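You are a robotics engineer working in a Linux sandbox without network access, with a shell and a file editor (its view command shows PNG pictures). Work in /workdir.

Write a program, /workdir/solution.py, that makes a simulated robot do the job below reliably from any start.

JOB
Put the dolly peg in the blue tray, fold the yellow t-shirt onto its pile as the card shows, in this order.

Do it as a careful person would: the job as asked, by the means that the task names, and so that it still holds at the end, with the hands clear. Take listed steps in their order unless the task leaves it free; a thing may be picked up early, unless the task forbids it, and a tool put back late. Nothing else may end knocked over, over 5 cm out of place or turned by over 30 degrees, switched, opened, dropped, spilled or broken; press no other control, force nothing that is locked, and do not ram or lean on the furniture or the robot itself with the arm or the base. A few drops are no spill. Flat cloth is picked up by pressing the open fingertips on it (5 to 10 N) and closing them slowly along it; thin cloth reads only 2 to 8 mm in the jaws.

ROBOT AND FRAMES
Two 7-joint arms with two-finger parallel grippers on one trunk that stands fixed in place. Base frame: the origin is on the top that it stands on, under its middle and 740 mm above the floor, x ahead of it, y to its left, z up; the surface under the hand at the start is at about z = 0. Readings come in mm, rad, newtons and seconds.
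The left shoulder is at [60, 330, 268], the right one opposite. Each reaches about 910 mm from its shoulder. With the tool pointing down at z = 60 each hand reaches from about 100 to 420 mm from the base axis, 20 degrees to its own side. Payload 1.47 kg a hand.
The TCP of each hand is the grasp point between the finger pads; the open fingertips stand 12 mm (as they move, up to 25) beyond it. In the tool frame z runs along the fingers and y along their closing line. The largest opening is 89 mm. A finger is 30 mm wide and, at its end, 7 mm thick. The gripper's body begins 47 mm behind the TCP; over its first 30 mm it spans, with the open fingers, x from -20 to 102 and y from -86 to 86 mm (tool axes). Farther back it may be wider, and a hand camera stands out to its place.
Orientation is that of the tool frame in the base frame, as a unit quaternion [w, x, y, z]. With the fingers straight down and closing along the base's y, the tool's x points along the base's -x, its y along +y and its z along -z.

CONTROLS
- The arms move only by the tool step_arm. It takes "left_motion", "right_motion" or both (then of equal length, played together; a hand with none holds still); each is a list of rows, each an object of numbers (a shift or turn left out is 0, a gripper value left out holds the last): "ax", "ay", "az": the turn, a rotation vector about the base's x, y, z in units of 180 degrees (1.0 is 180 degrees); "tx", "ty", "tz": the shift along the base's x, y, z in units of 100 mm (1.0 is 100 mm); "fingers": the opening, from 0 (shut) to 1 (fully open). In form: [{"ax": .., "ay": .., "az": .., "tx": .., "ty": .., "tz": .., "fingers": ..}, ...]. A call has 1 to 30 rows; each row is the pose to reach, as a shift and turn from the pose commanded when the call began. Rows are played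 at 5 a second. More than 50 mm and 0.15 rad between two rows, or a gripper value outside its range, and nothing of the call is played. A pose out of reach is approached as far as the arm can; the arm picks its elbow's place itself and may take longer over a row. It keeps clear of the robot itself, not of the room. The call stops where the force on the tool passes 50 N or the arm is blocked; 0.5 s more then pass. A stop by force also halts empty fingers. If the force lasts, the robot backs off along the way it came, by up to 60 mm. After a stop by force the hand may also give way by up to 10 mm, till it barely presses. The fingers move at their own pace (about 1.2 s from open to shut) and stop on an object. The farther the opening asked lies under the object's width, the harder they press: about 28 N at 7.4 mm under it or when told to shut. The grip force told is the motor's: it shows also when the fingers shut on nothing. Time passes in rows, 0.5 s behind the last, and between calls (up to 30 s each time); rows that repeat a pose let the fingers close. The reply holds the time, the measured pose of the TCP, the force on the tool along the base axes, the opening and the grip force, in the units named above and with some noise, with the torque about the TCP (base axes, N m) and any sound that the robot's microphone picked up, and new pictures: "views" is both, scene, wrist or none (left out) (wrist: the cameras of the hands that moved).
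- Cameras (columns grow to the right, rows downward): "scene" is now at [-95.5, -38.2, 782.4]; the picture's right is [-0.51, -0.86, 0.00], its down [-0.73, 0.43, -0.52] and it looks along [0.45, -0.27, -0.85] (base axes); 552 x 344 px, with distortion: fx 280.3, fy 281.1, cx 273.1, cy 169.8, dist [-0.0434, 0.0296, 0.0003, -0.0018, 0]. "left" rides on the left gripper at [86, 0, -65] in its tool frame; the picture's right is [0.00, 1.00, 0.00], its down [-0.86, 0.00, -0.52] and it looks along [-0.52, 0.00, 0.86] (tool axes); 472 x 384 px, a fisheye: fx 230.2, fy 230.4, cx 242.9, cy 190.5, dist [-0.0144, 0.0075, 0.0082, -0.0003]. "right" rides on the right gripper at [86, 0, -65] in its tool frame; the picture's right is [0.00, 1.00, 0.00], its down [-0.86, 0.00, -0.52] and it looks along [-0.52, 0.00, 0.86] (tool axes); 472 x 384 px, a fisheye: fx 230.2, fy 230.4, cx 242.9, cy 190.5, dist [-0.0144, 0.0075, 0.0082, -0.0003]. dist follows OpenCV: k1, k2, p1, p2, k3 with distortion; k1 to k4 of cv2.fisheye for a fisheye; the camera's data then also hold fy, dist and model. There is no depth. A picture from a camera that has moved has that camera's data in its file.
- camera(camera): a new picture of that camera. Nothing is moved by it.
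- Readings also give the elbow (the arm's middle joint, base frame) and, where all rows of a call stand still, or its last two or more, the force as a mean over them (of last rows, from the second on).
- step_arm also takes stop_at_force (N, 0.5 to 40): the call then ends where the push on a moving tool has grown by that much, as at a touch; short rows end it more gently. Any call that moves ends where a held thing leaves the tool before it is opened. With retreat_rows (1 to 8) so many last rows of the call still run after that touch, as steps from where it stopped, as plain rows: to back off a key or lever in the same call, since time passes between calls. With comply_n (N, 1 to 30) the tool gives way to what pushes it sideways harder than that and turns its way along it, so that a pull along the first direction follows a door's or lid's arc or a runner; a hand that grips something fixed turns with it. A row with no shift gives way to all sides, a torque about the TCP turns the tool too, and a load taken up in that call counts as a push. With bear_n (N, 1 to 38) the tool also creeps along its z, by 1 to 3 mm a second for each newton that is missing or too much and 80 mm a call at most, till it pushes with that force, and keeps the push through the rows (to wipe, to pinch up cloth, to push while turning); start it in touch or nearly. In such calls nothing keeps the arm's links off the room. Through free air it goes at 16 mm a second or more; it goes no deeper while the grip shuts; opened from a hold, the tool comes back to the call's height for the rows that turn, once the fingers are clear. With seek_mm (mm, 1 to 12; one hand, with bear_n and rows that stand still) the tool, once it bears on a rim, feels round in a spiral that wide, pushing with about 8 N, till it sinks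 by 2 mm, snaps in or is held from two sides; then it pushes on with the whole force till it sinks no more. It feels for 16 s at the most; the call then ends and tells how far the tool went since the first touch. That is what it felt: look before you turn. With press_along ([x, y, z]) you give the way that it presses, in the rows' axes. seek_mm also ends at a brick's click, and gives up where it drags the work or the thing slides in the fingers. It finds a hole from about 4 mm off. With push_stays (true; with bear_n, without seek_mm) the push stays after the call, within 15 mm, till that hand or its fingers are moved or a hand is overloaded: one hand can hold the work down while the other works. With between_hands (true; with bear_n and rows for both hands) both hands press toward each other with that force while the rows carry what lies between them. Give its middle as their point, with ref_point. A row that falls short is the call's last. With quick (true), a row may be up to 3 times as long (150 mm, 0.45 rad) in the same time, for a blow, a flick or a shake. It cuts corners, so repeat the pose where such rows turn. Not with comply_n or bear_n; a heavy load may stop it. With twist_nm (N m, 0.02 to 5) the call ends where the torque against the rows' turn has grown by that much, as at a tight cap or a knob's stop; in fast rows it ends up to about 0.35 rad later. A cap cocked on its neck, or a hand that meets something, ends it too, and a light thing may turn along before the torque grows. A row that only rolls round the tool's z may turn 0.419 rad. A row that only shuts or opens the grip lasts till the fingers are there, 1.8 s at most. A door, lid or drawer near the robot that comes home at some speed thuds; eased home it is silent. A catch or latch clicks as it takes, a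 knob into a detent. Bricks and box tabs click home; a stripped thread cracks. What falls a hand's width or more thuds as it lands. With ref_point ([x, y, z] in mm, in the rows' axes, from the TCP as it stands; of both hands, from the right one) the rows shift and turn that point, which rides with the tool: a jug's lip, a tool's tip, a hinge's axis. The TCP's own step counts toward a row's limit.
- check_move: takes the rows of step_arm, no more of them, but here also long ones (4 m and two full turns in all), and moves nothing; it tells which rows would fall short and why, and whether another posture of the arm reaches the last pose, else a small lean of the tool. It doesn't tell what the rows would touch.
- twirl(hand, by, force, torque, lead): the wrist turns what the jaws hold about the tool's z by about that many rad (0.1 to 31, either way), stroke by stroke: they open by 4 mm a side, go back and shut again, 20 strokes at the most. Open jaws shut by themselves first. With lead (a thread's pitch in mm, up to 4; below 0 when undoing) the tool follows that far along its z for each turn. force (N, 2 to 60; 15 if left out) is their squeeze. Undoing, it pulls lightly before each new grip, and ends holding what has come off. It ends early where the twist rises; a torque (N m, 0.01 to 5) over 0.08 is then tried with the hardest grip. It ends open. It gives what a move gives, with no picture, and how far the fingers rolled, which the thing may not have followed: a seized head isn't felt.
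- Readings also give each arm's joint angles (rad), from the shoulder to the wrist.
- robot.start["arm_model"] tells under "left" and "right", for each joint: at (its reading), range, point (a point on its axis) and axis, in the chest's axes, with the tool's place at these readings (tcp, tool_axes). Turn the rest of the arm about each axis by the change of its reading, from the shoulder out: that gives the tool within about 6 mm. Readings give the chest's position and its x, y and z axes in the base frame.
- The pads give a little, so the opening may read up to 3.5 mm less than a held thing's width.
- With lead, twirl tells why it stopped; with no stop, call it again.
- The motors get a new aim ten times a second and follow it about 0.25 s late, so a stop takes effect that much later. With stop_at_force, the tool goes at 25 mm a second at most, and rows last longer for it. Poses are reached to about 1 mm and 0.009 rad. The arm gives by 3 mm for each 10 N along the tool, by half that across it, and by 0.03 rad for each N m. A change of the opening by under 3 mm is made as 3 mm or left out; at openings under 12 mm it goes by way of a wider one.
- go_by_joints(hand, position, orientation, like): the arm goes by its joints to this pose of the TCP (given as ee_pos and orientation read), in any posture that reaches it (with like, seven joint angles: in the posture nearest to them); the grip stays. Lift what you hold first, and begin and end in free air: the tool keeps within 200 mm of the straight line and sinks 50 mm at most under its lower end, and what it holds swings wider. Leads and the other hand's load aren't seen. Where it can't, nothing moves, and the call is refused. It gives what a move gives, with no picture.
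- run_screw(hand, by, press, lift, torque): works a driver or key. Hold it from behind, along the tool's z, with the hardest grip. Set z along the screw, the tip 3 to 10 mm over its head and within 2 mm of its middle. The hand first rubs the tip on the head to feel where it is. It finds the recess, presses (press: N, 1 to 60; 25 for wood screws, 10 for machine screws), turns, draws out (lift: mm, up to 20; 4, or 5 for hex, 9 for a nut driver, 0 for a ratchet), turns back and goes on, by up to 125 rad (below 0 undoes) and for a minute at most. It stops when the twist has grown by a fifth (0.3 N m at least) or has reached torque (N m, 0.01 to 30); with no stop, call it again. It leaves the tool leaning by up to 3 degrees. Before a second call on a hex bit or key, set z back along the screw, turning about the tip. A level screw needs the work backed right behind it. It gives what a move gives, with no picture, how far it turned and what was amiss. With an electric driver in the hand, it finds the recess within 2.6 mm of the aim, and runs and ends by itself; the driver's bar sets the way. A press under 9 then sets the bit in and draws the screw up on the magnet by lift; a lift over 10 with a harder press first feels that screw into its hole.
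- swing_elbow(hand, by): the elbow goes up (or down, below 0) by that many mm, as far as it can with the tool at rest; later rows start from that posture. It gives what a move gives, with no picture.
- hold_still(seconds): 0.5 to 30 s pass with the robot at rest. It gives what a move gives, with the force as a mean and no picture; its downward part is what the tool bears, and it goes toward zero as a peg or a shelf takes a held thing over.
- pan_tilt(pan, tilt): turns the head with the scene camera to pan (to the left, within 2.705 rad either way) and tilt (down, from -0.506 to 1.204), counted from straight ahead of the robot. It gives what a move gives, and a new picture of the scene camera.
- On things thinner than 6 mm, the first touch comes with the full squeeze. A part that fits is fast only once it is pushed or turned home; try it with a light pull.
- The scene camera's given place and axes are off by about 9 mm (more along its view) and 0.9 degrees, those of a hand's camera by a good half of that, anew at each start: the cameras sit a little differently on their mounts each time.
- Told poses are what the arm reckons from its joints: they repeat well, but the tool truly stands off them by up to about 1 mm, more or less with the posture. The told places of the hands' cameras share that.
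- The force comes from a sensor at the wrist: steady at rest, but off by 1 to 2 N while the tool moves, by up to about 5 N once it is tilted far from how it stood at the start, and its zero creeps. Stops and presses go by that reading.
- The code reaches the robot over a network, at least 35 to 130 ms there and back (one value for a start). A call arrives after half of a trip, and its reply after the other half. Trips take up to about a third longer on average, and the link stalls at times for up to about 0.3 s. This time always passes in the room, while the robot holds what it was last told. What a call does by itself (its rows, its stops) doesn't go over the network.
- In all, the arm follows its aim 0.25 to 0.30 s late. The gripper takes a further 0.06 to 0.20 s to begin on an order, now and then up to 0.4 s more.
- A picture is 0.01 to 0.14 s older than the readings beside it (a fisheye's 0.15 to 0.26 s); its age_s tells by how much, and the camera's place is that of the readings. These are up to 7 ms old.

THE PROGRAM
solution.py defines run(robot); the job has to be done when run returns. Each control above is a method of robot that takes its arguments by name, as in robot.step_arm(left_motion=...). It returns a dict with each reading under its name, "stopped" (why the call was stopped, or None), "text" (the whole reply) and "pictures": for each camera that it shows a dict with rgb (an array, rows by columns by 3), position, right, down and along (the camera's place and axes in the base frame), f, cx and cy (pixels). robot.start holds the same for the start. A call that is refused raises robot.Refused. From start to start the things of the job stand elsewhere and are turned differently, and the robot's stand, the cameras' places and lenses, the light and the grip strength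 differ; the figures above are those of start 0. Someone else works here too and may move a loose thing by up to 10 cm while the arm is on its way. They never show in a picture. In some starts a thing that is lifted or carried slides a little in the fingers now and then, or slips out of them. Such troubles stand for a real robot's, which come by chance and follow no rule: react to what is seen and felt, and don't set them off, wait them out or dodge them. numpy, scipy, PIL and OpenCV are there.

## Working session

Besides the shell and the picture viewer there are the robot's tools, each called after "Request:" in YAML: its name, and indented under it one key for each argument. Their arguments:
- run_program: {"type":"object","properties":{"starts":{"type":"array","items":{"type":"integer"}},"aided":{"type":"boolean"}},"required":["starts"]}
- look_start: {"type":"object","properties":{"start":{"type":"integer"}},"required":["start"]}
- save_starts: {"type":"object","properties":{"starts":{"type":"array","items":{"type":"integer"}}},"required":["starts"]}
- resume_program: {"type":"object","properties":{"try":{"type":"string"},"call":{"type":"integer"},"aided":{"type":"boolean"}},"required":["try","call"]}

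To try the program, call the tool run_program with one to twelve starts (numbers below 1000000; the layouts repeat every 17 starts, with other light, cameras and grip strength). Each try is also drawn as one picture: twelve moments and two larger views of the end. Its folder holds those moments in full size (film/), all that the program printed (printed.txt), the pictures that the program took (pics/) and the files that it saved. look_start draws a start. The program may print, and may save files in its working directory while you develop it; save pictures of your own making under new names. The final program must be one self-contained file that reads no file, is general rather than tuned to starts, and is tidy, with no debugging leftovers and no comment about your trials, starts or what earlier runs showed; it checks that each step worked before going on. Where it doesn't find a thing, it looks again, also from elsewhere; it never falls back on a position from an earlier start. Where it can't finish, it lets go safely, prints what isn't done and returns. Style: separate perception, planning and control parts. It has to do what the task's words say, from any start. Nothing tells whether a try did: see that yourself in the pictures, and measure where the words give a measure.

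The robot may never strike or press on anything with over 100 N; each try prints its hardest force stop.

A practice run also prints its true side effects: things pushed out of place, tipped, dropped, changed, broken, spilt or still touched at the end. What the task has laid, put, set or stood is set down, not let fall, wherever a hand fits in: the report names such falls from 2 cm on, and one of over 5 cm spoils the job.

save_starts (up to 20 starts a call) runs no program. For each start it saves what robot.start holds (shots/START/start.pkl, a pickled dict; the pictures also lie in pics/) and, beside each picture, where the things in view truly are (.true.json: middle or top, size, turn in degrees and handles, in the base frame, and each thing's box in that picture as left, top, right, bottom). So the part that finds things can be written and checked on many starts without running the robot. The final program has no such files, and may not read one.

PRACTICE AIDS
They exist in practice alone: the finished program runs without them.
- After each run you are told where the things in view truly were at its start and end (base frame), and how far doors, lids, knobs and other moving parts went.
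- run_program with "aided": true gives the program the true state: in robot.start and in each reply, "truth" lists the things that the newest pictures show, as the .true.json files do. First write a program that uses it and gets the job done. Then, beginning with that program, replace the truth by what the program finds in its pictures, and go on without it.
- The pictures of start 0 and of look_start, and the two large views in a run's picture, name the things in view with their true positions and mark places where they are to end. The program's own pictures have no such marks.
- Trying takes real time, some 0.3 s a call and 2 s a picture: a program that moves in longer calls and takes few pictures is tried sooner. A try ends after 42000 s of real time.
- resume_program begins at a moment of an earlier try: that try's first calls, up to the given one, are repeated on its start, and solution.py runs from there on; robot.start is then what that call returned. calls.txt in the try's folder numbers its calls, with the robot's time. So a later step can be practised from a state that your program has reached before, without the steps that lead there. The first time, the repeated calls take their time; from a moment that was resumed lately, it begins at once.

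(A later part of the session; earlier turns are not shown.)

View /workdir/dev/m1.png

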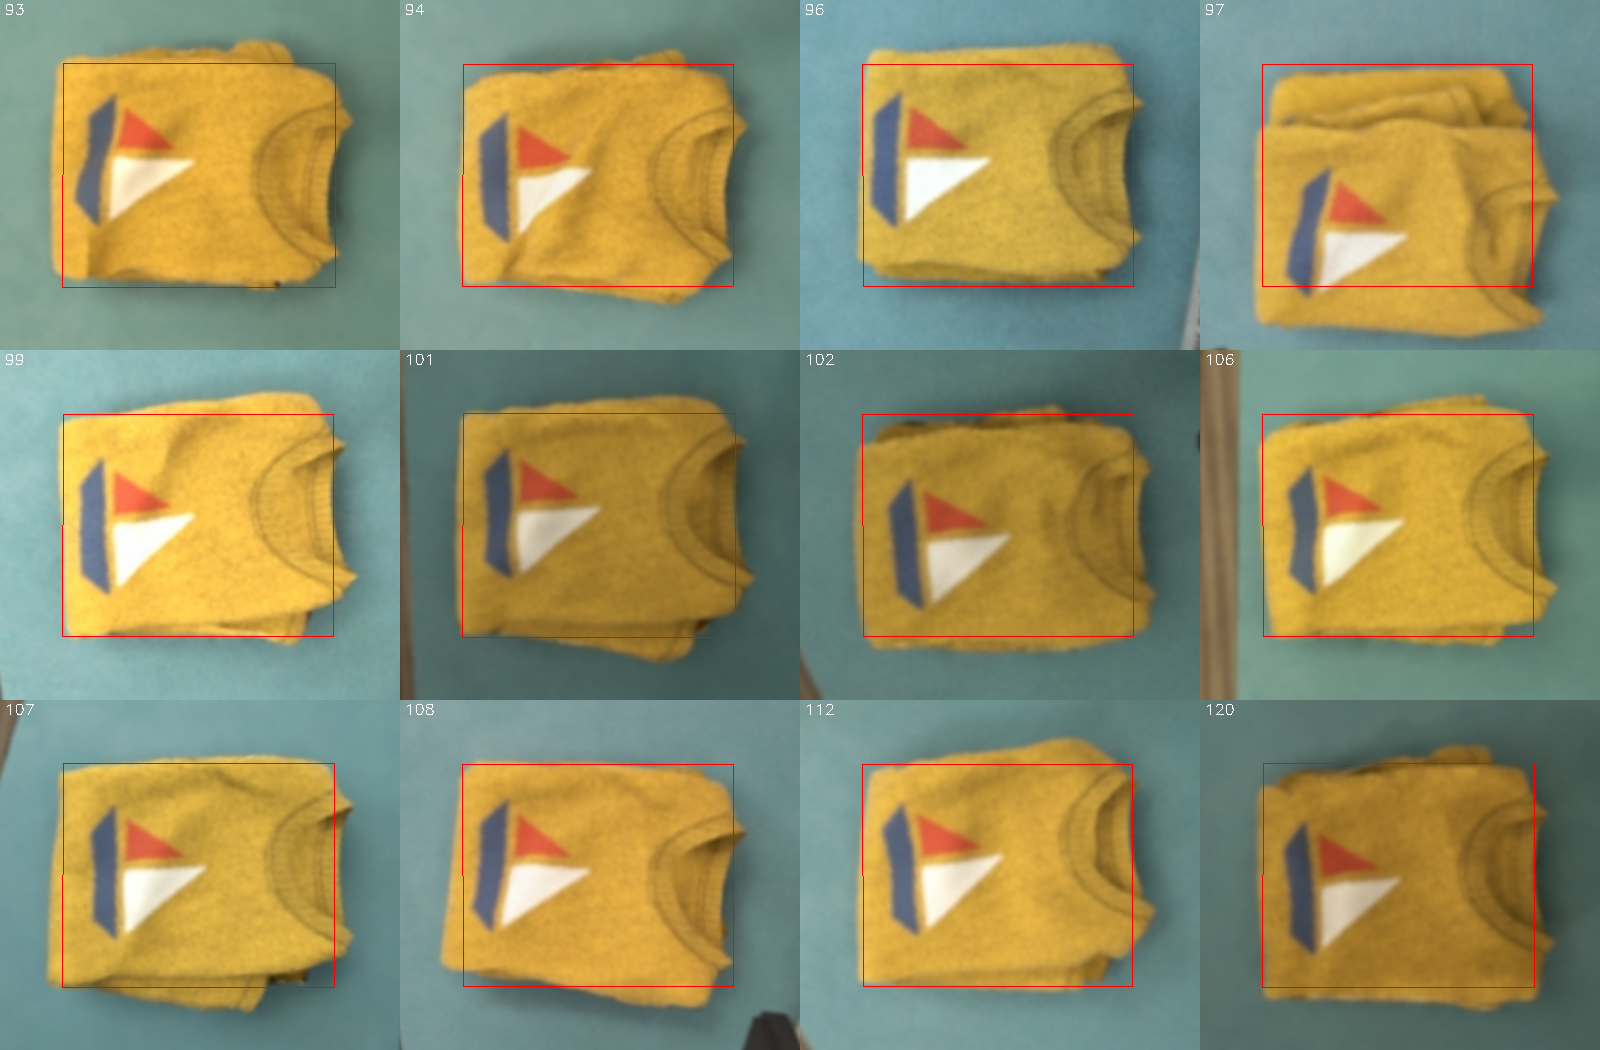

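```bash
cd /workdir/dev; ls -t *.py | head -60 | tr '\n' ' '; echo; grep -l "arm_model" *.py; for f in e1[0-7].py; do echo "--- $f"; head -c 900 $f; done 2>/dev/null | head -150; tail -75 /workdir/runs/034_start97/calls.txt | cut -c1-150; ls /workdir/runs/034_start97
```

```text
t59.py t58.py t57.py meas.py t56.py t55.py t54.py t53.py t50.py clean034.py p34.py t52.py t51.py t49.py t48.py cr.py clean033.py t47.py p33.py t46.py t45.py t44.py t43.py t42.py clean031.py e19.py t41.py ends.py t40.py p32.py p31.py t33.py mj.py dbg.py e18.py p29.py t32.py e17.py t31.py t30.py t29.py p28.py e16.py p27.py t28.py t27.py t26.py fin.py e15.py p26.py t25.py e14q.py e14.py mock.py p24.py solution_021.py t24.py t23.py t20.py t22.py 
clean031.py
clean033.py
clean034.py
kin.py
solution_014.py
solution_021.py
--- e10.py
WATCH.update(stack=['right', 'left'], fold_hem=['left'])
M_ = dict(bl=-2, als=23, ci=15); A_ = dict(side=-1, sl=10, sz=22)
VAR = {0: dict(), 1: dict(M_, ch=36), 2: dict(ch=30, sz=12), 3: dict(ch=36, sa=0.6, sg=52), 4: dict(M_, ch=42, sb=-15), 5: dict(ch=30, cscoop=False, sl=8, sz=22), 6: dict(ch=36, sr=0.85, sl=26), 10: dict(M_, ch=30, sg=36, sb=12),
       7: dict(A_, ch=36, cscoop=False), 9: dict(A_, ch=42, sa=0.6), 12: dict(A_, ch=30, sl=30, sz=16), 13: dict(A_, **M_, ch=36, sl=30, sz=16, sg=52)}
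_run0 = run
_stack0 = Job.stack
def _stack1(self, *a):
    self.rig.travel('left', Pose((340, 420, 110), 325, 40 * heading(-35), FULL_GAP)); self.rig.set_gaps({'left': FULL_GAP})
    return _stack0(self, *a)
Job.stack = _stack1
def run(robot):
    v = VAR.get(start_id(robot), {}); log('variant', start_id(robot), v)
    for k, x in v.items(): setattr(P, k, x)
    try: _run0(robot)
    except E--- e11.py
WATCH.update(stack=['right', 'left'])
A_ = dict(side=-1, sl=15, sz=18, sp=10, sa=0.52)
VAR = {0: dict(), 1: dict(sa=0.42, ch=40), 2: dict(sp=25, cf=1.4), 3: dict(sa=0.42, sp=25, sc=-20, cg=44, ca=16), 4: dict(sp=5, ch=40, cf=0.7), 5: dict(sg=54, so=37, sh=75, ch=58, cg=44, ca=16), 6: dict(sc=-20, sr=0.85, sl=26, ch=40, cf=1.4),
       7: dict(A_), 9: dict(A_, sc=-25, ch=58), 10: dict(A_, sh=75, cg=44, ca=16, ch=40), 12: dict(A_, sg=54, so=37, cf=0.7), 13: dict(A_, sc=0, sp=0, sa=0.58, cg=44, ca=16)}
_run0 = run
_stack0 = Job.stack
def _stack1(self, *a):
    self.rig.travel('left', Pose((340, 420, 110), 325, 40 * heading(-35), FULL_GAP)); self.rig.set_gaps({'left': FULL_GAP})
    return _stack0(self, *a)
Job.stack = _stack1
def run(robot):
    v = VAR.get(start_id(robot), {}); log('variant', start_id(robot), v)
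    for k, x in v.items(): setattr(P, k, x)
    try: _run0(robot)
    except E--- e12.py
WATCH.update(stack=['right', 'left'], flip=['right', 'left'])
VAR = {0: dict(), 1: dict(fg=46, sc=-25), 2: dict(fscoop=True, sc=-45), 3: dict(fi=32, fg=30, sc=-55), 4: dict(fz=30, fp=0, sg=36), 5: dict(fs=26, fp=28, sc=-45, sa=0.56), 6: dict(sc=-25, ch=38),
       7: dict(fd=-35, sl=0), 9: dict(fg=30, fi=18, sc=-45, sl=28), 10: dict(fscoop=True, fg=46, sa=0.44, ch=48), 12: dict(fz=16, fs=40, sc=-55, ss=28), 13: dict(sc=-45, sz=28, cf=0.5)}
_run0 = run
_stack0 = Job.stack
def _stack1(self, *a):
    self.rig.travel('left', Pose((340, 420, 110), 325, 40 * heading(-35), FULL_GAP)); self.rig.set_gaps({'left': FULL_GAP})
    return _stack0(self, *a)
Job.stack = _stack1
def run(robot):
    v = VAR.get(start_id(robot), {}); log('variant', start_id(robot), v)
    for k, x in v.items(): setattr(P, k, x)
    try: _run0(robot)
    except Exception: log(traceback.format_exc()); raise
--- e13.py
WATCH.update(stack=['right', 'left'])
VAR = {3: dict(), 4: dict(sa=0.42, depth=0), 5: dict(six=True), 6: dict(sa=0.42, sz=34, depth=3), 7: dict(sw=20, depth=0), 8: dict(sz=34, six=True, depth=0),
       9: dict(sa=0.5, depth=3), 11: dict(sa=0.39), 12: dict(sc=-18, depth=0), 14: dict(depth=3), 15: dict(sa=0.48, sg=34, six=True), 16: dict(sz=34, sw=22)}
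_run0 = run
_stack0 = Job.stack
def _stack1(self, *a):
    self.rig.travel('left', Pose((340, 420, 110), 325, 40 * heading(-35), FULL_GAP)); self.rig.set_gaps({'left': FULL_GAP})
    return _stack0(self, *a)
Job.stack = _stack1
def _touch(job, along, across, gap, yaw, force, slide=0, turn=0):
    rig, fr = job.rig, job.pile.frame
    pose = Pose(fr.point(along, across, job.pile.top + 42), nearest_turn(fr.angle + 90, 0) + yaw, gap=gap)
    rig.travel('right', pose.moved(80 * UP)); rig.set_gaps({'right': gap}); _move0(rig, {'right': [pose]})
--- e14.py
WATCH.update(stack=['right', 'left'], flip=['right', 'left'])
Fb, Fc = dict(fscoop=('left',)), dict(fb=0, fg=50)
G1, G2, G3 = dict(sg=25, so=21, sw=30), dict(so=24, sz=18, sw=44), dict(sg=36, so=29, sz=20, sw=48)
VAR = {0: dict(), 1: dict(Fb), 2: dict(G1, bl=-20), 4: dict(G2), 6: dict(Fc), 7: dict(G3), 8: dict(Fb, **G1), 9: dict(Fc, **G1),
       10: dict(Fb, bl=-20, **G2), 13: dict(bl=-20), 14: dict(G3), 16: dict(Fc, bl=-20, **G2)}
_run0 = run
_stack0 = Job.stack
def _stack1(self, *a):
    self.rig.travel('left', Pose((340, 420, 110), 325, 40 * heading(-35), FULL_GAP)); self.rig.set_gaps({'left': FULL_GAP})
    return _stack0(self, *a)
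Job.stack = _stack1
def _pat(job, along, across, depth, slide):
    rig, fr = job.rig, job.pile.frame
    pose = Pose(fr.point(along, across, job.pile.top + depth), nearest_turn(fr.angle + 90, 0) + 270, gap=14)
    rig.travel('right', pose.moved(90 * UP))--- e15.py
WATCH.update(stack=['right'], fold_hem=['right'])
C2 = dict(ca=16, cg=44, cl=1)
S1, S3 = dict(sa=0.50), dict(sa=0.56)
B2 = dict(bl=0, br=38)
VAR = {0: dict(), 2: dict(C2, **S3), 4: dict(B2, **C2), 5: dict(S1), 6: dict(C2), 7: dict(B2), 8: dict(B2, **C2, **S1), 9: dict(S3),
       10: dict(C2, **S3), 13: dict(B2, **S3), 14: dict(C2), 16: dict(B2)}
_run0 = run
def run(robot):
    n = start_id(robot); v = VAR.get(n, {}); log('variant', n, v)
    for k, x in v.items(): setattr(P, k, x)
    try:
        _run0(robot)
    except Exception: log(traceback.format_exc()); raise
--- e16.py
WATCH.update(stack=['right'])
G2 = dict(sg=29, so=30, sw=36)
VAR = {0: dict(), 1: dict(G2), 2: dict(cy=1), 3: dict(G2, cy=1), 6: {}, 7: {}, 10: {}, 14: {}, 16: {}}
_run0 = run
_g0 = plan_stack_goal
def plan_stack_goal(*a):
    g = _g0(*a); log('    goal', fmt(g), 'pile', fmt(a[1])); return g
def run(robot):
    n = int(robot.start['pictures']['right']['rgb'].sum()) % 4; v = VAR.get(n, {}); log('variant', n, v)
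    for k, x in v.items(): setattr(P, k, x)
    try:
        _run0(robot)
    except Exception: log(traceback.format_exc()); raise
--- e17.py
WATCH.update(stack=['right'])
VAR = {0: dict(HEM_DRIFT=1), 1: dict(STILL=1, STACK_GATHER=25, STACK_SHORT=23, HEM_DRIFT=6), 2: dict(STILL=1, HEM_DRIFT=6), 3: dict(STILL=0.7, STACK_GATHER=27, STACK_SHORT=25, HEM_DRIFT=3)}
_run0 = run
_TRAYS = {0: [206, 18], 1: [348, -30], 2: [211, -72], 3: [297, 28], 4: [212, -28], 5: [205, -67], 6: [202, -37], 7: [266, 59], 8: [236, -4], 9: [198, -33], 10: [242, -54], 11: [181, -54], 12: [217, 12], 13: [236, 24], 14: [222, -54], 15: [212, -24], 16: [200, -55]}
_PICK = {4: 1, 5: 2, 8: 3, 9: 0, 10: 1, 11: 2, 12: 3, 13: 0, 15: 1, 2: 2, 6: 3, 14: 0}
STILL = 0
_cr0 = Rig._closing_row
def _cr1(self, hand, brink, step, gap):
    tcp, rotation, gap = _cr0(self, hand, brink, step, gap)
    if _STAGE[0] == 'stack': tcp = tcp - STILL * brink * (self.width(hand) - gap) / 2
    return tcp, rotation, gap
Rig._closing_row = _cr1
_g0 = plan_stack_goal
def plan_stack_goal145 207.2 s step_arm
146 208.6 s step_arm
147 210.0 s step_arm
148 211.5 s step_arm
149 212.9 s step_arm
150 214.5 s step_arm
151 216.7 s step_arm
152 218.2 s step_arm
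153 219.6 s step_arm
154 221.6 s step_arm
155 222.8 s step_arm
156 224.2 s step_arm
157 228.3 s go_by_joints
158 230.0 s go_by_joints
159 231.6 s step_arm
160 232.7 s hold_still
161 232.7 s camera
162 234.1 s go_by_joints
163 235.1 s hold_still
164 235.2 s camera
165 237.0 s go_by_joints
166 238.1 s hold_still
167 238.1 s camera
168 239.6 s go_by_joints
169 240.7 s hold_still
170 240.7 s camera
171 242.2 s step_arm
172 243.4 s step_arm
173 244.4 s step_arm
174 245.8 s step_arm
175 247.1 s step_arm
176 248.4 s step_arm
177 249.8 s step_arm
178 251.5 s step_arm
179 252.9 s step_arm
180 253.7 s step_arm
181 255.0 s step_arm
182 256.0 s step_arm
183 257.2 s step_arm
184 258.0 s step_arm
185 259.4 s step_arm
186 260.7 s step_arm
187 262.0 s step_arm
188 263.4 s step_arm
189 264.7 s step_arm
190 265.9 s step_arm
191 267.6 s step_arm
192 268.4 s step_arm
193 270.0 s step_arm
194 271.2 s step_arm
195 272.4 s step_arm
196 273.2 s step_arm
197 274.5 s step_arm
198 275.8 s step_arm
199 277.1 s step_arm
200 278.5 s step_arm
201 279.8 s step_arm
202 281.1 s step_arm
203 282.4 s step_arm
204 283.5 s step_arm
205 284.9 s step_arm
206 286.3 s step_arm
207 287.9 s step_arm
208 289.7 s step_arm
209 290.9 s step_arm
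210 292.1 s step_arm
211 293.4 s step_arm
212 294.9 s step_arm
213 297.6 s go_by_joints
214 299.2 s step_arm
215 300.2 s hold_still
216 300.3 s camera
217 302.2 s go_by_joints
218 303.3 s hold_still
219 303.4 s camera
calls.txt
film
film.png
pics
printed.txt
solution.py
```

```bash
cd /workdir/dev; cat e19.py; cat mock.py; sed -n 1,145p /workdir/runs/034_start97/calls.txt | awk '{print $1,$2,$4}' | tr '\n' ';' | cut -c1-4000; ls -la --time-style=full-iso /workdir/runs/032_start69 | head -30; ls /workdir/shots
```

```text
import glob, json, os
WATCH.update(fold_hem=['right', 'left'], flip=['right', 'left'])
def run(robot):
  try:
    job = Job(robot); rig = job.rig; _JOB[:] = [job]; _STAGE[0] = 'fold_hem'
    note(rig, 'start'); log(os.getcwd(), os.listdir('.'))
    try:
        from PIL import Image
        fs = sorted(glob.glob('pics/*_right.json'))[2:6]
        if len(fs) == 4:
            job.mount = fit_mount([Picture(dict(json.load(open(f)), rgb=np.array(Image.open(f[:-4] + 'png').convert('RGB'))), np.zeros(6)) for f in fs])
    except Exception: log(traceback.format_exc())
    save(rig, 'right', 'start_right'); save(rig, 'left', 'start_left'); save(rig, 'scene', 'start_scene')
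    if max(map(rig.width, HANDS)) > 10:
        rig._play({hand: [rig._sunk(hand, depth, 0) for depth in (1.1, 1.3, 1.5)] for hand in HANDS if rig.width(hand) > 10})
        deeper = {'left': 6, 'right': 0}
    else:
        deeper = {'left': 0, 'right': 5}
    l, r = (rig.tip(h) - deeper[h] * heading(-14) for h in HANDS)
    r = r - 1.5 * heading(76)
    angle = bearing(l - r) - 90
    strip = Box(Frame(Frame((l + r) / 2, angle).point(-15.5), angle), 443, np.linalg.norm((l - r)[:2]) + 36, 6)
    log('strip', fmt(strip))
    job.pile = Box(Frame(np.array([951., 207, 0]), -102.9), 219, 180, 40)
    lift, collar = plan_hem_lift(strip, job.shoulders)
    rig.move({hand: [grip.moved(24 * UP + deeper[hand] * strip.frame.along, gap=None)] for hand, grip in lift.grips.items()})
    rig.move(lift.legs[0])
    job.perform(plan_hem_lay(strip, job.shoulders, collar, 220))
    packet = job.see_packet(Box(Frame(strip.frame.point(collar - 220), strip.frame.angle), 220, strip.width + 12, 14))
    if packet.width > 205: return
    job.see_flipped(job.flip(packet))
  except Exception: log(traceback.format_exc())
"""kinematic stand-in for the robot"""
import numpy as np, math, pickle
from scipy.spatial.transform import Rotation
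def seg_dist(a,b,c,d):
    t=np.linspace(0,1,12)[:,None];P=a+(b-a)*t;Q=c+(d-c)*t
    return np.linalg.norm(P[:,None]-Q[None],axis=2).min()
class Mock:
    class Refused(Exception): pass
    def __init__(s,G,n,verbose=True):
        s.G=G;s.start=pickle.load(open(f'/workdir/shots/{n}/start.pkl','rb'));s.v=verbose
        s.A={h:G['Arm'](s.start,h) for h in('left','right')}
        s.q={h:np.array(s.start[h+'_joint angles']) for h in s.A};s.t=0;s.w={h:88.8 for h in s.A};s.tag='';s.stats={};s.trace=[]
    def read(s):
        B=s.G['BENCH'];r=dict(stopped=None,text='',time=s.t,pictures={})
        for h,A in s.A.items():
            p,R,P,_=A.forward(s.q[h]);x=(B*R).as_quat()
            r[h+'_ee_pos']=B.apply(p);r[h+'_orientation']=[x[3],*x[:3]];r[h+'_joint angles']=s.q[h].copy();r[h+'_width']=s.w[h];r[h+'_force']=[0,0,8];r[h+'_gripper_force']=28*(s.w[h]<6);r[h+'_elbow']=B.apply(P[3])
        return r
    def ik(s,h,p,R,q):
        A=s.A[h];q=q.copy()
        for k in range(12):
            p0,R0,P,Ax=A.forward(q);e=np.r_[(p-p0)/300,(R*R0.inv()).as_rotvec()]
            if np.abs(e).max()<3e-4:break
            J=np.vstack([np.cross(Ax,p0-P).T/300,Ax.T]);dq=J.T@np.linalg.solve(J@J.T+1e-4*np.eye(6),e)
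            q=np.clip(q+dq/max(1,np.abs(dq).max()/.2),*A.limits.T)
        return q,np.abs(e).max()*300
    def body(s,h):
        p,R,P,Ax=s.A[h].forward(s.q[h]);x,y,z=R.as_matrix().T
        w5=P[4]+Ax[4]*((P[5]-P[4])@Ax[4])
        el=P[3]-Ax[3]*((P[3]-s.A[h].shoulder)@Ax[3])
        return dict(fore=(el,w5,50),wrist=(w5,p-247*z,50),hand=(p-247*z,p-70*z,45),cam=(p+80*x-65*z,p+80*x-90*z,28),jaw=(p-55*z+45*y,p-55*z-45*y,20),up=(s.A[h].shoulder,el,55))
    def note(s,err):
        b={h:s.body(h) for h in s.A};o={}
        o['gap']=min(seg_dist(u[0],u[1],v[0],v[1])-u[2]-v[2] for u in b['left'].values() for v in b['right'].values())
        o['elbY']=b['right']['fore'][0][1]
        o['col']=min(seg_dist(b[h][k][0],b[h][k][1],s.A[g].shoulder*[1,1,0],s.A[g].shoulder)-b[h][k][2]-65 for h in b for g in b for k in('hand','cam','jaw'))
        card=1e3
        for k,(a,c,r) in b['right'].items():
            for t in np.linspace(0,1,6):
                p=a+(c-a)*t;zc=np.clip(p[2],0,265);Xc=max(p[0],480);foot=np.interp(Xc,[480,646,716,1100],[-140,-100,-87,-114])
                card=min(card,np.linalg.norm([p[0]-Xc,max(0,p[1]-(foot-96*zc/265))*.94,p[2]-zc])-r)
        o['card']=card
        for h in s.A:
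            m=np.minimum(s.q[h]-s.A[h].limits[:,0],s.A[h].limits[:,1]-s.q[h]);o[h[0]+'lim']=100*m.min()
            o[h[0]+'lean']=-math.degrees(math.acos(min(1,-s.A[h].forward(s.q[h])[1].apply([0,0,1.])[2])))
        o['err']=-err
        d=s.stats.setdefault(s.tag,{})
        for k,v in o.items(): d[k]=min(d.get(k,1e9),v)
        d['t']=s.t
        s.trace.append((s.tag,s.t,{h:(s.A[h].forward(s.q[h])[0].round(),s.q[h].round(2)) for h in s.A},o))
    def step_arm(s,**a):
        B=s.G['BENCH'];hs=[h for h in s.A if h+'_motion' in a];f={h:s.A[h].forward(s.q[h])[:2] for h in hs};last={h:(np.zeros(3),Rotation.identity()) for h in hs}
        for i in range(len(a[hs[0]+'_motion'])):
            err=0
            for h in hs:
                r=a[h+'_motion'][i];d=B.inv().apply([r['tx'],r['ty'],r['tz']])*100;R=Rotation.from_rotvec(B.inv().apply([r['ax'],r['ay'],r['az']])*math.pi)
                assert np.linalg.norm(d-last[h][0])<=50 and (R*last[h][1].inv()).magnitude()<=.15
                last[h]=(d,R);s.q[h],e=s.ik(h,f[h][0]+d+np.array([0,0,(5. if s.tag in('flip','stack') else 2.)*(len(a[h+'_motion'])==3 and 'bear_n' in a)]),R*f[h][1],s.q[h]);err=max(err,e)
                if 'fingers' in r: assert 0<=r['fingers']<=1; s.w[h]=max(5,r['fingers']*89)
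            s.t+=.2;s.note(err)
        s.t+=.6;return s.read()
    def go_by_joints(s,hand,position,orientation,like):
        B=s.G['BENCH'];R=B.inv()*Rotation.from_quat([*orientation[1:],orientation[0]])
        q,e=s.ik(hand,B.inv().apply(position),R,np.array(like));q0=s.q[hand]
        for t in np.linspace(0,1,8)[1:]: s.q[hand]=q0+(q-q0)*t;s.note(e)
        s.t+=2.5;return s.read()
    def hold_still(s,seconds): s.t+=seconds;return s.read()
    def camera(s,camera): return s.read()
    def report(s):
        for k,d in s.stats.items(): print('%-10s'%k,' '.join('%s=%.0f'%x for x in d.items()))
    def dump(s,tag,every=3,hands=('right',)):
        for t in [t for t in s.trace if t[0]==tag][::every]:
            print('%.1f'%t[1],*[(' '.join('%4.0f'%v for v in t[2][h][0])+' |'+' '.join('%5.2f'%v for v in t[2][h][1])) for h in hands],'gap %.0f elb %.0f card %.0f err %.0f'%(t[3]['gap'],t[3]['elbY'],t[3]['card'],t[3]['err']))
def source(*files):
    G={'__name__':'sol'}
    import sys,types
    m=types.ModuleType('sol');sys.modules['sol']=m
    for f in files: exec(compile(open('/workdir/src/'+f).read(),f,'exec'),m.__dict__)
    return m.__dict__
1 2.9 go_by_joints;2 7.2 go_by_joints;3 8.2 hold_still;4 8.4 camera;5 9.6 go_by_joints;6 10.6 hold_still;7 10.7 camera;8 12.9 go_by_joints;9 14.0 hold_still;10 14.0 camera;11 16.4 go_by_joints;12 17.4 hold_still;13 17.5 camera;14 21.7 go_by_joints;15 22.8 hold_still;16 22.8 camera;17 25.4 go_by_joints;18 26.4 hold_still;19 26.5 camera;20 27.6 go_by_joints;21 28.6 hold_still;22 28.6 camera;23 30.5 go_by_joints;24 31.7 hold_still;25 31.7 camera;26 33.3 step_arm;27 34.7 step_arm;28 36.3 step_arm;29 37.2 step_arm;30 38.6 step_arm;31 40.2 step_arm;32 41.8 step_arm;33 43.1 step_arm;34 44.2 hold_still;35 44.2 camera;36 45.9 step_arm;37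 47.7 step_arm;38 49.1 step_arm;39 50.3 step_arm;40 51.6 go_by_joints;41 53.3 step_arm;42 54.3 hold_still;43 54.4 camera;44 57.8 go_by_joints;45 58.9 hold_still;46 58.9 camera;47 62.1 go_by_joints;48 63.1 hold_still;49 63.2 camera;50 64.5 go_by_joints;51 65.5 hold_still;52 65.6 camera;53 68.6 go_by_joints;54 69.7 hold_still;55 69.7 camera;56 71.5 go_by_joints;57 73.5 go_by_joints;58 74.6 hold_still;59 74.7 camera;60 77.0 step_arm;61 78.1 step_arm;62 79.2 step_arm;63 80.5 step_arm;64 81.7 step_arm;65 83.3 step_arm;66 84.5 step_arm;67 85.7 step_arm;68 86.6 step_arm;69 87.3 step_arm;70 89.0 step_arm;71 90.3 step_arm;72 91.7 step_arm;73 93.9 step_arm;74 95.3 step_arm;75 96.7 step_arm;76 98.1 step_arm;77 99.5 step_arm;78 100.7 step_arm;79 101.9 step_arm;80 103.1 step_arm;81 104.3 step_arm;82 107.5 go_by_joints;83 111.0 go_by_joints;84 112.5 step_arm;85 113.6 hold_still;86 113.6 camera;87 116.4 go_by_joints;88 118.5 go_by_joints;89 119.6 hold_still;90 119.6 camera;91 121.2 step_arm;92 122.4 step_arm;93 123.6 step_arm;94 124.8 step_arm;95 126.5 step_arm;96 128.1 step_arm;97 130.3 step_arm;98 131.5 step_arm;99 132.7 step_arm;100 133.8 step_arm;101 135.2 step_arm;102 136.4 step_arm;103 137.7 step_arm;104 139.5 go_by_joints;105 142.3 go_by_joints;106 144.1 step_arm;107 145.2 hold_still;108 145.2 camera;109 149.9 go_by_joints;110 152.5 go_by_joints;111 153.5 hold_still;112 153.6 camera;113 155.7 step_arm;114 156.9 step_arm;115 157.8 step_arm;116 159.1 step_arm;117 160.4 step_arm;118 161.8 step_arm;119 163.0 step_arm;120 163.8 step_arm;121 165.0 step_arm;122 167.2 step_arm;123 168.6 step_arm;124 169.8 step_arm;125 171.0 step_arm;126 173.1 step_arm;127 175.3 step_arm;128 178.8 go_by_joints;129 183.4 go_by_joints;130 185.2 step_arm;131 186.2 hold_still;132 186.3 camera;133 191.0 go_by_joints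;134 194.5 go_by_joints;135 195.5 hold_still;136 195.6 camera;137 197.2 step_arm;138 198.4 step_arm;139 199.3 step_arm;140 200.8 step_arm;141 201.9 step_arm;142 202.9 step_arm;143 204.7 step_arm;144 206.5 step_arm;145 207.2 step_arm;
total 16692
drwxr-xr-x   4 agent agent    4096 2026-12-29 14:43:17.160780310 +0000 .
drwxr-xr-x 258 agent agent   12288 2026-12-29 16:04:56.532560285 +0000 ..
-rw-r--r--   1 agent agent  545223 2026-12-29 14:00:58.440082397 +0000 01_start_right.pkl
-rw-r--r--   1 agent agent  545223 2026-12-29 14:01:05.890462791 +0000 02_start_left.pkl
-rw-r--r--   1 agent agent  571150 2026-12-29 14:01:11.988531298 +0000 03_start_scene.pkl
-rw-r--r--   1 agent agent  545300 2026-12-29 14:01:51.713621760 +0000 04_fold_hem_right.pkl
-rw-r--r--   1 agent agent  545300 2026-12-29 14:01:57.221794634 +0000 05_fold_hem_left.pkl
-rw-r--r--   1 agent agent  545300 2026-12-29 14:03:28.221956586 +0000 06_fold_hem_right.pkl
-rw-r--r--   1 agent agent  545300 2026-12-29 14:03:34.888887295 +0000 07_fold_hem_left.pkl
-rw-r--r--   1 agent agent  545696 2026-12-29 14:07:19.420097036 +0000 08_fold_hem_right.pkl
-rw-r--r--   1 agent agent  545696 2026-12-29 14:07:26.136876910 +0000 09_fold_hem_left.pkl
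-rw-r--r--   1 agent agent  545696 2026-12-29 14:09:17.487856870 +0000 10_fold_hem_right.pkl
-rw-r--r--   1 agent agent  545696 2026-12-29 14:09:19.237807516 +0000 11_fold_hem_left.pkl
-rw-r--r--   1 agent agent  545300 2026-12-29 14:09:50.003318529 +0000 12_see_packet.pkl
-rw-r--r--   1 agent agent  545300 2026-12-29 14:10:18.329935050 +0000 13_flip.pkl
-rw-r--r--   1 agent agent  545300 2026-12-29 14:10:40.063876985 +0000 14_flip_right.pkl
-rw-r--r--   1 agent agent  545300 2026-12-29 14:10:46.417375517 +0000 15_flip_left.pkl
-rw-r--r--   1 agent agent  545300 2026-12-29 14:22:05.368361668 +0000 16_flip_right.pkl
-rw-r--r--   1 agent agent  545300 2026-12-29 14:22:19.760167995 +0000 17_flip_left.pkl
-rw-r--r--   1 agent agent  545426 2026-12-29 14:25:16.062592229 +0000 18_flip_right.pkl
-rw-r--r--   1 agent agent  545426 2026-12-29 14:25:25.466598716 +0000 19_flip_left.pkl
-rw-r--r--   1 agent agent  545696 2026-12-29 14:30:42.304814210 +0000 20_flip_right.pkl
-rw-r--r--   1 agent agent  545696 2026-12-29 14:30:53.342369652 +0000 21_flip_left.pkl
-rw-r--r--   1 agent agent  545570 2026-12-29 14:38:23.125490051 +0000 22_flip_right.pkl
-rw-r--r--   1 agent agent  545570 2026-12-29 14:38:33.700962936 +0000 23_flip_left.pkl
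-rw-r--r--   1 agent agent  545570 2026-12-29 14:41:13.387495675 +0000 24_flip_right.pkl
-rw-r--r--   1 agent agent  545570 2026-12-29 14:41:14.861166797 +0000 25_flip_left.pkl
-rw-r--r--   1 agent agent  545570 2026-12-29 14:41:51.701963423 +0000 26_see_flipped.pkl
-rw-r--r--   1 agent agent  545696 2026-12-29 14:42:04.389034380 +0000 27_see_flipped.pkl
0
1
10
11
12
13
14
15
16
2
3
4
5
6
7
8
9
```

```bash
cd /workdir/dev; export PYTHONPATH=.:$PYTHONPATH; for f in t54.py t55.py t56.py t58.py t59.py; do echo "--- $f"; cat $f; done; d=$(ls -d /workdir/runs/030_* | head -1); sed -n '/== see_packet/,/== stack/p' $d/log.txt | cut -c1-220
```

```text
--- t54.py
from pv import *
import re,pickle,glob,ast
rows=[]
for d in sorted(glob.glob('/workdir/runs/02[89]_*')+glob.glob('/workdir/runs/030_*')):
    L=open(d+'/log.txt').read()
    try:
        seg=L[L.index('== flip'):]
        m=re.search(r'== flip Box\(F\((-?\d+),(-?\d+) a(-?[\d.]+)\).*L(\d+) W(\d+)',seg); x,y,a,Ln,W=map(float,m.groups()); f0=Frame(np.array([x,y,0]),a)
        t0=np.array(ast.literal_eval(re.search(r'truth (\[\[.*\]\])',seg).group(1)),float)
        held=ast.literal_eval(re.search(r'HELD flip (\{.*\})',seg).group(1))
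        tl=re.findall(r'torque l .* tilt (-?[\d.]+) z (-?[\d.]+) r .* tilt (-?[\d.]+) z (-?[\d.]+)',seg[:seg.index('HELD flip')])[-1]
        m=re.search(r'== see_flipped Box\(F\((-?\d+),(-?\d+) a(-?[\d.]+)\)',seg); x,y,a=map(float,m.groups()); g=Frame(np.array([x,y,0]),a)
        s2=seg[seg.index('== stack'):]
        t1=np.array(ast.literal_eval(re.search(r'truth (\[\[.*\]\])',s2).group(1)),float)
        s3=s2[s2.index('== see_stacked'):]
        m=re.search(r'== see_stacked Box\(F\((-?\d+),(-?\d+) a(-?[\d.]+)\)',s3); x,y,a=map(float,m.groups()); p=Frame(np.array([x,y,0]),a)
        t2=np.array(ast.literal_eval(re.findall(r'truth (\[\[.*\]\])',s3)[-1]),float)
    except Exception as e: print(d,repr(e)); continue
    l0=f0.local(t0)*[1,-1]; l1=g.local(t1); l2=p.local(t2)
    sh=lambda l:((l[0,1]+l[1,1])/2-l[4,1])
    r=[W,held['left'],held['right'],float(tl[1]),float(tl[3]),sh(l0),sh(l1),sh(l2),l0[0,1]-l0[1,1],l1[0,1]-l1[1,1],l2[0,1]-l2[1,1],l0[4,1],l1[4,1],l2[4,1],l1[0,0]-l1[1,0],l0[0,0]-l0[1,0]]
    rows.append(r); print(d[-11:],' '.join('%6.1f'%v for v in r))
names='W hl hr zl zr sh0 sh1 sh2 d0 d1 d2 n0 n1 n2 sk1 sk0'.split()
R=np.array(rows); print(' '*11,' '.join('%6s'%n for n in names)); print('mean       ',' '.join('%6.1f'%v for v in R.mean(0))); print('std        ',' '.join('%6.1f'%v for v in R.std(0)))
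for nm,v in (('sh1-sh0',R[:,6]-R[:,5]),('sh1',R[:,6]),('sh2-sh1',R[:,7]-R[:,6]),('sh2',R[:,7]),('d2',R[:,10])):
    print('%-11s'%nm,' '.join('%6.2f'%np.corrcoef(v,R[:,k])[0,1] for k in range(R.shape[1])),'| mean %.1f std %.1f'%(v.mean(),v.std()))
--- t55.py
from cr import *
import mock,ast
GG=mock.source("a_head.py","b_percept.py","c_plan.py")
def dbgpics(d):
    out={}
    fs=sorted(glob.glob(d+'/*.pkl'))
    def get(n,k=-1):
        x=pickle.load(open([f for f in fs if n in f][k],'rb')); return Picture(x,x['mount'])
    return get('see_strip'),get('see_packet'),get('see_flipped',-2),get('see_flipped'),get('see_stacked')
def edges(P,box,sts,pile=None,near=None):
    v=TopView(P,box.top); a,c=box.frame.local(v.cloth_near(box.middle,20000,pile)).T
    return np.array([(c[np.abs(a-x)<5].min(),c[np.abs(a-x)<5].max()) for x in sts])
D={}
items=[(d[-11:],lambda d=d:dbgpics(d)) for d in sorted(glob.glob('/workdir/runs/02[89]_*')+glob.glob('/workdir/runs/030_*'))]
items+=[('034_start%d'%s,lambda s=s:[session(34,s)[k] for k in (-10,-8,-5,-4,-1)]) for s in starts(34)]
for name,g in items:
    try:
        ps,pp,ppile,pf,pe=g()
        pile,mark=find_printed(ppile,37,np.array([950.,150,0]))
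        st=find_folded(ps,Box(Frame(np.array([330.,165,0]),-14),447,184,6),pile)
        pk=find_folded(pp,Box(Frame(np.array([390.,140,0]),st.frame.angle),219,178,14),pile)
        f=find_folded(pf,GG["plan_flip_goal"](pk,pile),pile,collar_up=True)
    except Exception as e: print(name,repr(e)); continue
    D[name]=dict(st=st,pk=pk,f=f,pile=pile,ps=ps,pp=pp,pf=pf,pe=pe)
ims={k:[] for k in 'spfe'}
rows=[]
for name,d in D.items():
    st,pk,f,pile=d['st'],d['pk'],d['f'],d['pile']
    es=edges(d['ps'],st,(20,220,370),pile); ep=edges(d['pp'],pk,(15,110,175),pile); ef=edges(d['pf'],f,(20,120,170),pile)
    rows.append([f.bulge,st.width,*np.ptp(es,axis=1),pk.length,pk.width,*np.ptp(ep,axis=1),(pk.frame.angle-st.frame.angle+180)%360-180,f.length,*np.ptp(ef,axis=1)])
    print(name,' '.join('%5.0f'%v for v in rows[-1]))
    d['im']=dict(s=inframe(d['ps'],st.frame,6,A=(-20,470),C=(-115,115)),p=inframe(d['pp'],pk.frame,14,A=(-20,250),C=(-125,125)),f=inframe(d['pf'],f.frame,14,A=(-20,250),C=(-125,125)),e=inframe(d['pe'],pile.frame,52,A=(-25,245),C=(-125,125)))
R=np.array(rows); names='bulge sW s20 s220 s370 pL pW p15 p110 p175 da fL f20 f120 f170'.split()
print(' '*11,' '.join('%5s'%n for n in names)); print('mean       ',' '.join('%5.0f'%v for v in R.mean(0)));print('std        ',' '.join('%5.1f'%v for v in R.std(0)))
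for k in (0,14): print('%-11s'%names[k],' '.join('%5.2f'%np.corrcoef(R[:,k],R[:,j])[0,1] for j in range(R.shape[1])))
pickle.dump({n:(d['im'],r) for (n,d),r in zip(D.items(),rows)},open('cache/t55.pkl','wb'))
--- t56.py
import pickle,cv2,numpy as np
from mont import mont
D=pickle.load(open('cache/t55.pkl','rb'))
N=[n for n in D if n[:3] in('029','030')]
def box(im):
    im=im.copy(); cv2.rectangle(im,(25-5,125-94),(25+224,125+94),(0,0,255),1); return im
mont([box(D[n][0]['e']) for n in N],'m1.png',6,1,[n[1:3]+n[-3:] for n in N])
mont([D[n][0]['f'] for n in N],'m2.png',6,1,[n[1:3]+n[-3:] for n in N])
--- t58.py
from cr import *
import mock
GG=mock.source("a_head.py","b_percept.py","c_plan.py")
def dbgpics(d):
    fs=sorted(glob.glob(d+'/*.pkl'))
    def get(n,k=-1):
        x=pickle.load(open([f for f in fs if n in f][k],'rb')); return Picture(x,x['mount'])
    return get('see_flipped',-2),get('see_flipped')
items=[('34t%d'%s,lambda s=s:[session(34,s)[k] for k in (-5,-4)]) for s in starts(34)]
items+=[('29t'+d[-2:],lambda d=d:dbgpics(d)) for d in sorted(glob.glob('/workdir/runs/029_*'))]
ims=[];lab=[]
for name,g in items:
    ppile,pf=g()
    pile,mark=find_printed(ppile,37,np.array([950.,150,0]))
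    f=find_folded(pf,GG["plan_flip_goal"](Box(Frame(np.zeros(3),0),220,180,14),pile),pile,collar_up=True)
    v=TopView(pf,14); a,c=f.frame.local(v.cloth_near(f.middle,20000,pile)).T
    e=lambda x,w:np.median(c[(np.abs(a-x)<w)&(c>0)])
    est=[np.interp(.55*f.length,[20,f.length-k],[e(20,5),e(f.length-k,3)]) for k in (20,24,28)]
    print(name,'bulge %.0f'%f.bulge,'offset',(f.flank-np.array(est)).round())
    im=inframe(pf,f.frame,14,A=(-20,250),C=(-125,125)); cv2.circle(im,(int(20+.55*f.length),int(125-est[1])),3,(0,0,255),-1); ims.append(im); lab.append(name)
mont(ims,'m1.png',6,1,lab)
--- t59.py
from cr import *
P=session(34,96)
pile,_=find_printed(P[-5],37)
a=inframe(P[-5],pile.frame,37,A=(-30,250),C=(-120,120),res=.5)
b=inframe(P[-1],pile.frame,52,A=(-30,250),C=(-120,120),res=.5)
ims=[cv2.resize(p.shot['rgb'][::-1,::-1,::-1],None,fx=1.25,fy=1.25,interpolation=cv2.INTER_CUBIC) for p in P[9:13]]
mont([a,b]+ims,'m1.png',3,1)
== see_packet Box(F(387,147 a-12.9) mid [495. 122.] L221 W179 top14)
  jump #127 t=186.1 real=2370 l [200 480 250] F[0 0 0] w17.7 q7=-0.48 eY285 | r [496 127 170] F[0 0 0] w18.4 q7=-0.38 eY-206
  step #128 t=188.0 real=2375 l [200 480 250] F[0 0 0] w17.7 q7=-0.48 eY285 | r [496 127 170] F[0 0 0] w88.8 q7=-0.38 eY-206
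    pic 20_see_packet #130
      truth [[579, 78, 5], [594, 136, 5], [460, 71, 14], [511, 192, 16], [582, 111, 2]] top 38.0
    find_folded -> Box(F(377,145 a-14.7) mid [483. 118.] L218 W182 top14) flank 92
== flip Box(F(377,145 a-14.7) mid [483. 118.] L218 W182 top14) flank 92
  jump #131 t=194.0 real=2391 l [200 480 250] F[0 0 0] w17.7 q7=-0.48 eY285 | r [379  74 120] F[0 0 0] w88.8 q7=2.90 eY-218
  jump #132 t=196.8 real=2398 l [414 207 122] F[0 0 0] w17.7 q7=1.17 eY277 | r [379  74 120] F[0 0 0] w88.8 q7=2.90 eY-218
    pic 21_flip #134
      truth [[579, 78, 5], [594, 136, 5], [460, 71, 14], [511, 192, 16], [582, 111, 2]] top 38.0
    cloth_shift -> 5.730000019073486
  step #135 t=199.6 real=2427 l [414 207  16] F[ 0 -1  1] w50.8 q7=1.09 eY279 | r [379  75  13] F[0 0 0] w50.8 q7=2.99 eY-182
  bear #136 t=200.9 real=2483 l [415 206   7] F[-1  0  3] w50.8 q7=1.09 eY279 | r [379  75   6] F[0 0 4] w50.8 q7=3.00 eY-175
       torque l [1. 8. 3.] tilt 4.3 z 7.3 r [13. -3.  1.] tilt -3.1 z 6.2
  bear #137 t=202.0 real=2540 l [415 206   6] F[-1 -1  5] w51.3 q7=1.08 eY279 | r [380  75   5] F[-1 -1  6] w51.3 q7=3.01 eY-173
       torque l [-9.  5.  5.] tilt 4.5 z 6.4 r [18. -3.  4.] tilt -3.3 z 4.8
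  step #138 t=203.3 real=2619 l [417 207   8] F[ 0 -2  6] w41.6 q7=1.08 eY279 | r [380  76   6] F[ 1 -2  7] w42.1 q7=3.01 eY-175
  step #139 t=204.6 real=2700 l [417 206   9] F[ 0 -2  6] w32.4 q7=1.09 eY279 | r [380  76   7] F[ 2 -2  7] w32.9 q7=3.00 eY-175
  step #140 t=206.1 real=2789 l [417 207  10] F[ 0 -2  7] w23.7 q7=1.08 eY279 | r [381  76   8] F[ 2 -1  8] w23.7 q7=3.00 eY-177
  step #141 t=207.1 real=2858 l [418 206  10] F[ 0 -2  8] w15.2 q7=1.08 eY279 | r [380  76   9] F[0 0 8] w15.6 q7=3.00 eY-177
  step #142 t=208.9 real=2977 l [418 207  10] F[ 1 -2  9] w8.1 q7=1.09 eY279 | r [379  77   8] F[ 0 -1 12] w7.6 q7=2.99 eY-177
  step #143 t=210.0 real=3035 l [409 207  27] F[-2 -1  0] w7.6 q7=1.11 eY279 | r [379  71  27] F[1 1 0] w6.9 q7=2.97 eY-190
    HELD flip {'left': 7.6, 'right': 6.9}
  step #144 t=211.4 real=3102 l [454 197 132] F[-1 -1  0] w7.6 q7=1.25 eY274 | r [418  64 131] F[0 0 0] w6.9 q7=2.85 eY-230
  step #145 t=212.7 real=3157 l [481 189 216] F[-1 -1 -1] w7.6 q7=1.31 eY274 | r [447  56 215] F[1 1 0] w6.9 q7=2.87 eY-252
  step #146 t=214.3 real=3217 l [462 157 218] F[0 0 0] w7.6 q7=1.79 eY255 | r [494  30 216] F[0 0 0] w6.9 q7=2.31 eY-264
  step #147 t=215.9 real=3274 l [449 112 219] F[0 0 0] w7.6 q7=2.28 eY232 | r [534  15 216] F[0 0 0] w6.9 q7=1.76 eY-274
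  step #148 t=217.4 real=3329 l [440  58 217] F[ 0 -1  0] w7.6 q7=2.78 eY204 | r [569  11 212] F[0 1 0] w6.4 q7=1.25 eY-282
  step #149 t=218.9 real=3384 l [473 149 136] F[ 0 -1  0] w7.6 q7=2.65 eY226 | r [603 104 132] F[-1  0  1] w6.4 q7=1.18 eY-145
  step #150 t=220.5 real=3449 l [507 242  67] F[ 0 -1  0] w7.6 q7=2.48 eY272 | r [636 195  64] F[0 0 0] w6.4 q7=1.15 eY-15
  step #151 t=221.9 real=3525 l [530 308  27] F[ 0 -1  0] w7.6 q7=2.38 eY312 | r [660 260  24] F[-1  0  0] w6.4 q7=1.19 eY39
  step #152 t=223.2 real=3585 l [534 317  33] F[0 0 0] w34.5 q7=2.39 eY315 | r [663 270  29] F[0 0 0] w33.6 q7=1.20 eY42
  step #153 t=224.4 real=3626 l [543 341  35] F[ 0 -1  0] w34.5 q7=2.38 eY329 | r [673 295  31] F[0 0 0] w33.6 q7=1.23 eY50
  step #154 t=226.1 real=3640 l [537 325 112] F[0 0 0] w34.5 q7=2.45 eY320 | r [666 278 109] F[0 0 1] w33.6 q7=1.22 eY32
  jump #155 t=230.3 real=3651 l [200 480 250] F[0 0 0] w34.5 q7=-0.48 eY283 | r [666 277 108] F[0 0 0] w33.6 q7=1.22 eY33
== see_flipped Box(F(602,303 a250.0) mid [565. 200.] L218 W182 top14)
  jump #156 t=232.2 real=3656 l [200 480 250] F[ 0 -1  0] w34.5 q7=-0.48 eY283 | r [865 268 277] F[ 0  0 -1] w33.6 q7=0.25 eY-62
  step #157 t=233.9 real=3662 l [200 480 250] F[0 0 0] w34.5 q7=-0.48 eY283 | r [865 269 277] F[0 0 0] w88.8 q7=0.25 eY-62
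    pic 22_see_flipped #159
      truth [[575, 117, 3], [491, 163, 6], [620, 202, 9], [492, 185, 36], [519, 123, 2]] top 43.0
  jump #160 t=236.4 real=3670 l [201 480 250] F[ 0 -1  0] w34.5 q7=-0.48 eY283 | r [927 153 277] F[0 0 0] w88.8 q7=0.00 eY-103
    pic 23_see_flipped #162
      truth [[575, 117, 3], [491, 163, 6], [620, 202, 9], [492, 185, 36], [519, 123, 2]] top 43.0
    find_printed -> Box(F(967,290 a-91.8) mid [964. 182.] L217 W174 top45) [957.9 250.3   0. ]
    find_printed -> Box(F(970,280 a-92.2) mid [966. 174.] L212 W174 top45) [958.5 246.6   0. ]
    height_of -> 35.04833018689899
    find_printed -> Box(F(970,284 a-92.2) mid [966. 175.] L220 W180 top32) [958.7 249.6   0. ]
  jump #163 t=239.9 real=3681 l [200 480 250] F[0 0 0] w34.5 q7=-0.48 eY283 | r [566 204 170] F[0 0 0] w88.8 q7=-0.28 eY-126
    pic 24_see_flipped #165
      truth [[575, 117, 3], [491, 163, 6], [620, 202, 9], [492, 185, 36], [519, 123, 2]] top 43.0
    find_folded -> Box(F(604,323 a252.8) mid [570. 213.] L230 W181 top14) flank 91
== stack Box(F(604,323 a252.8) mid [570. 213.] L230 W181 top14) flank 91
```

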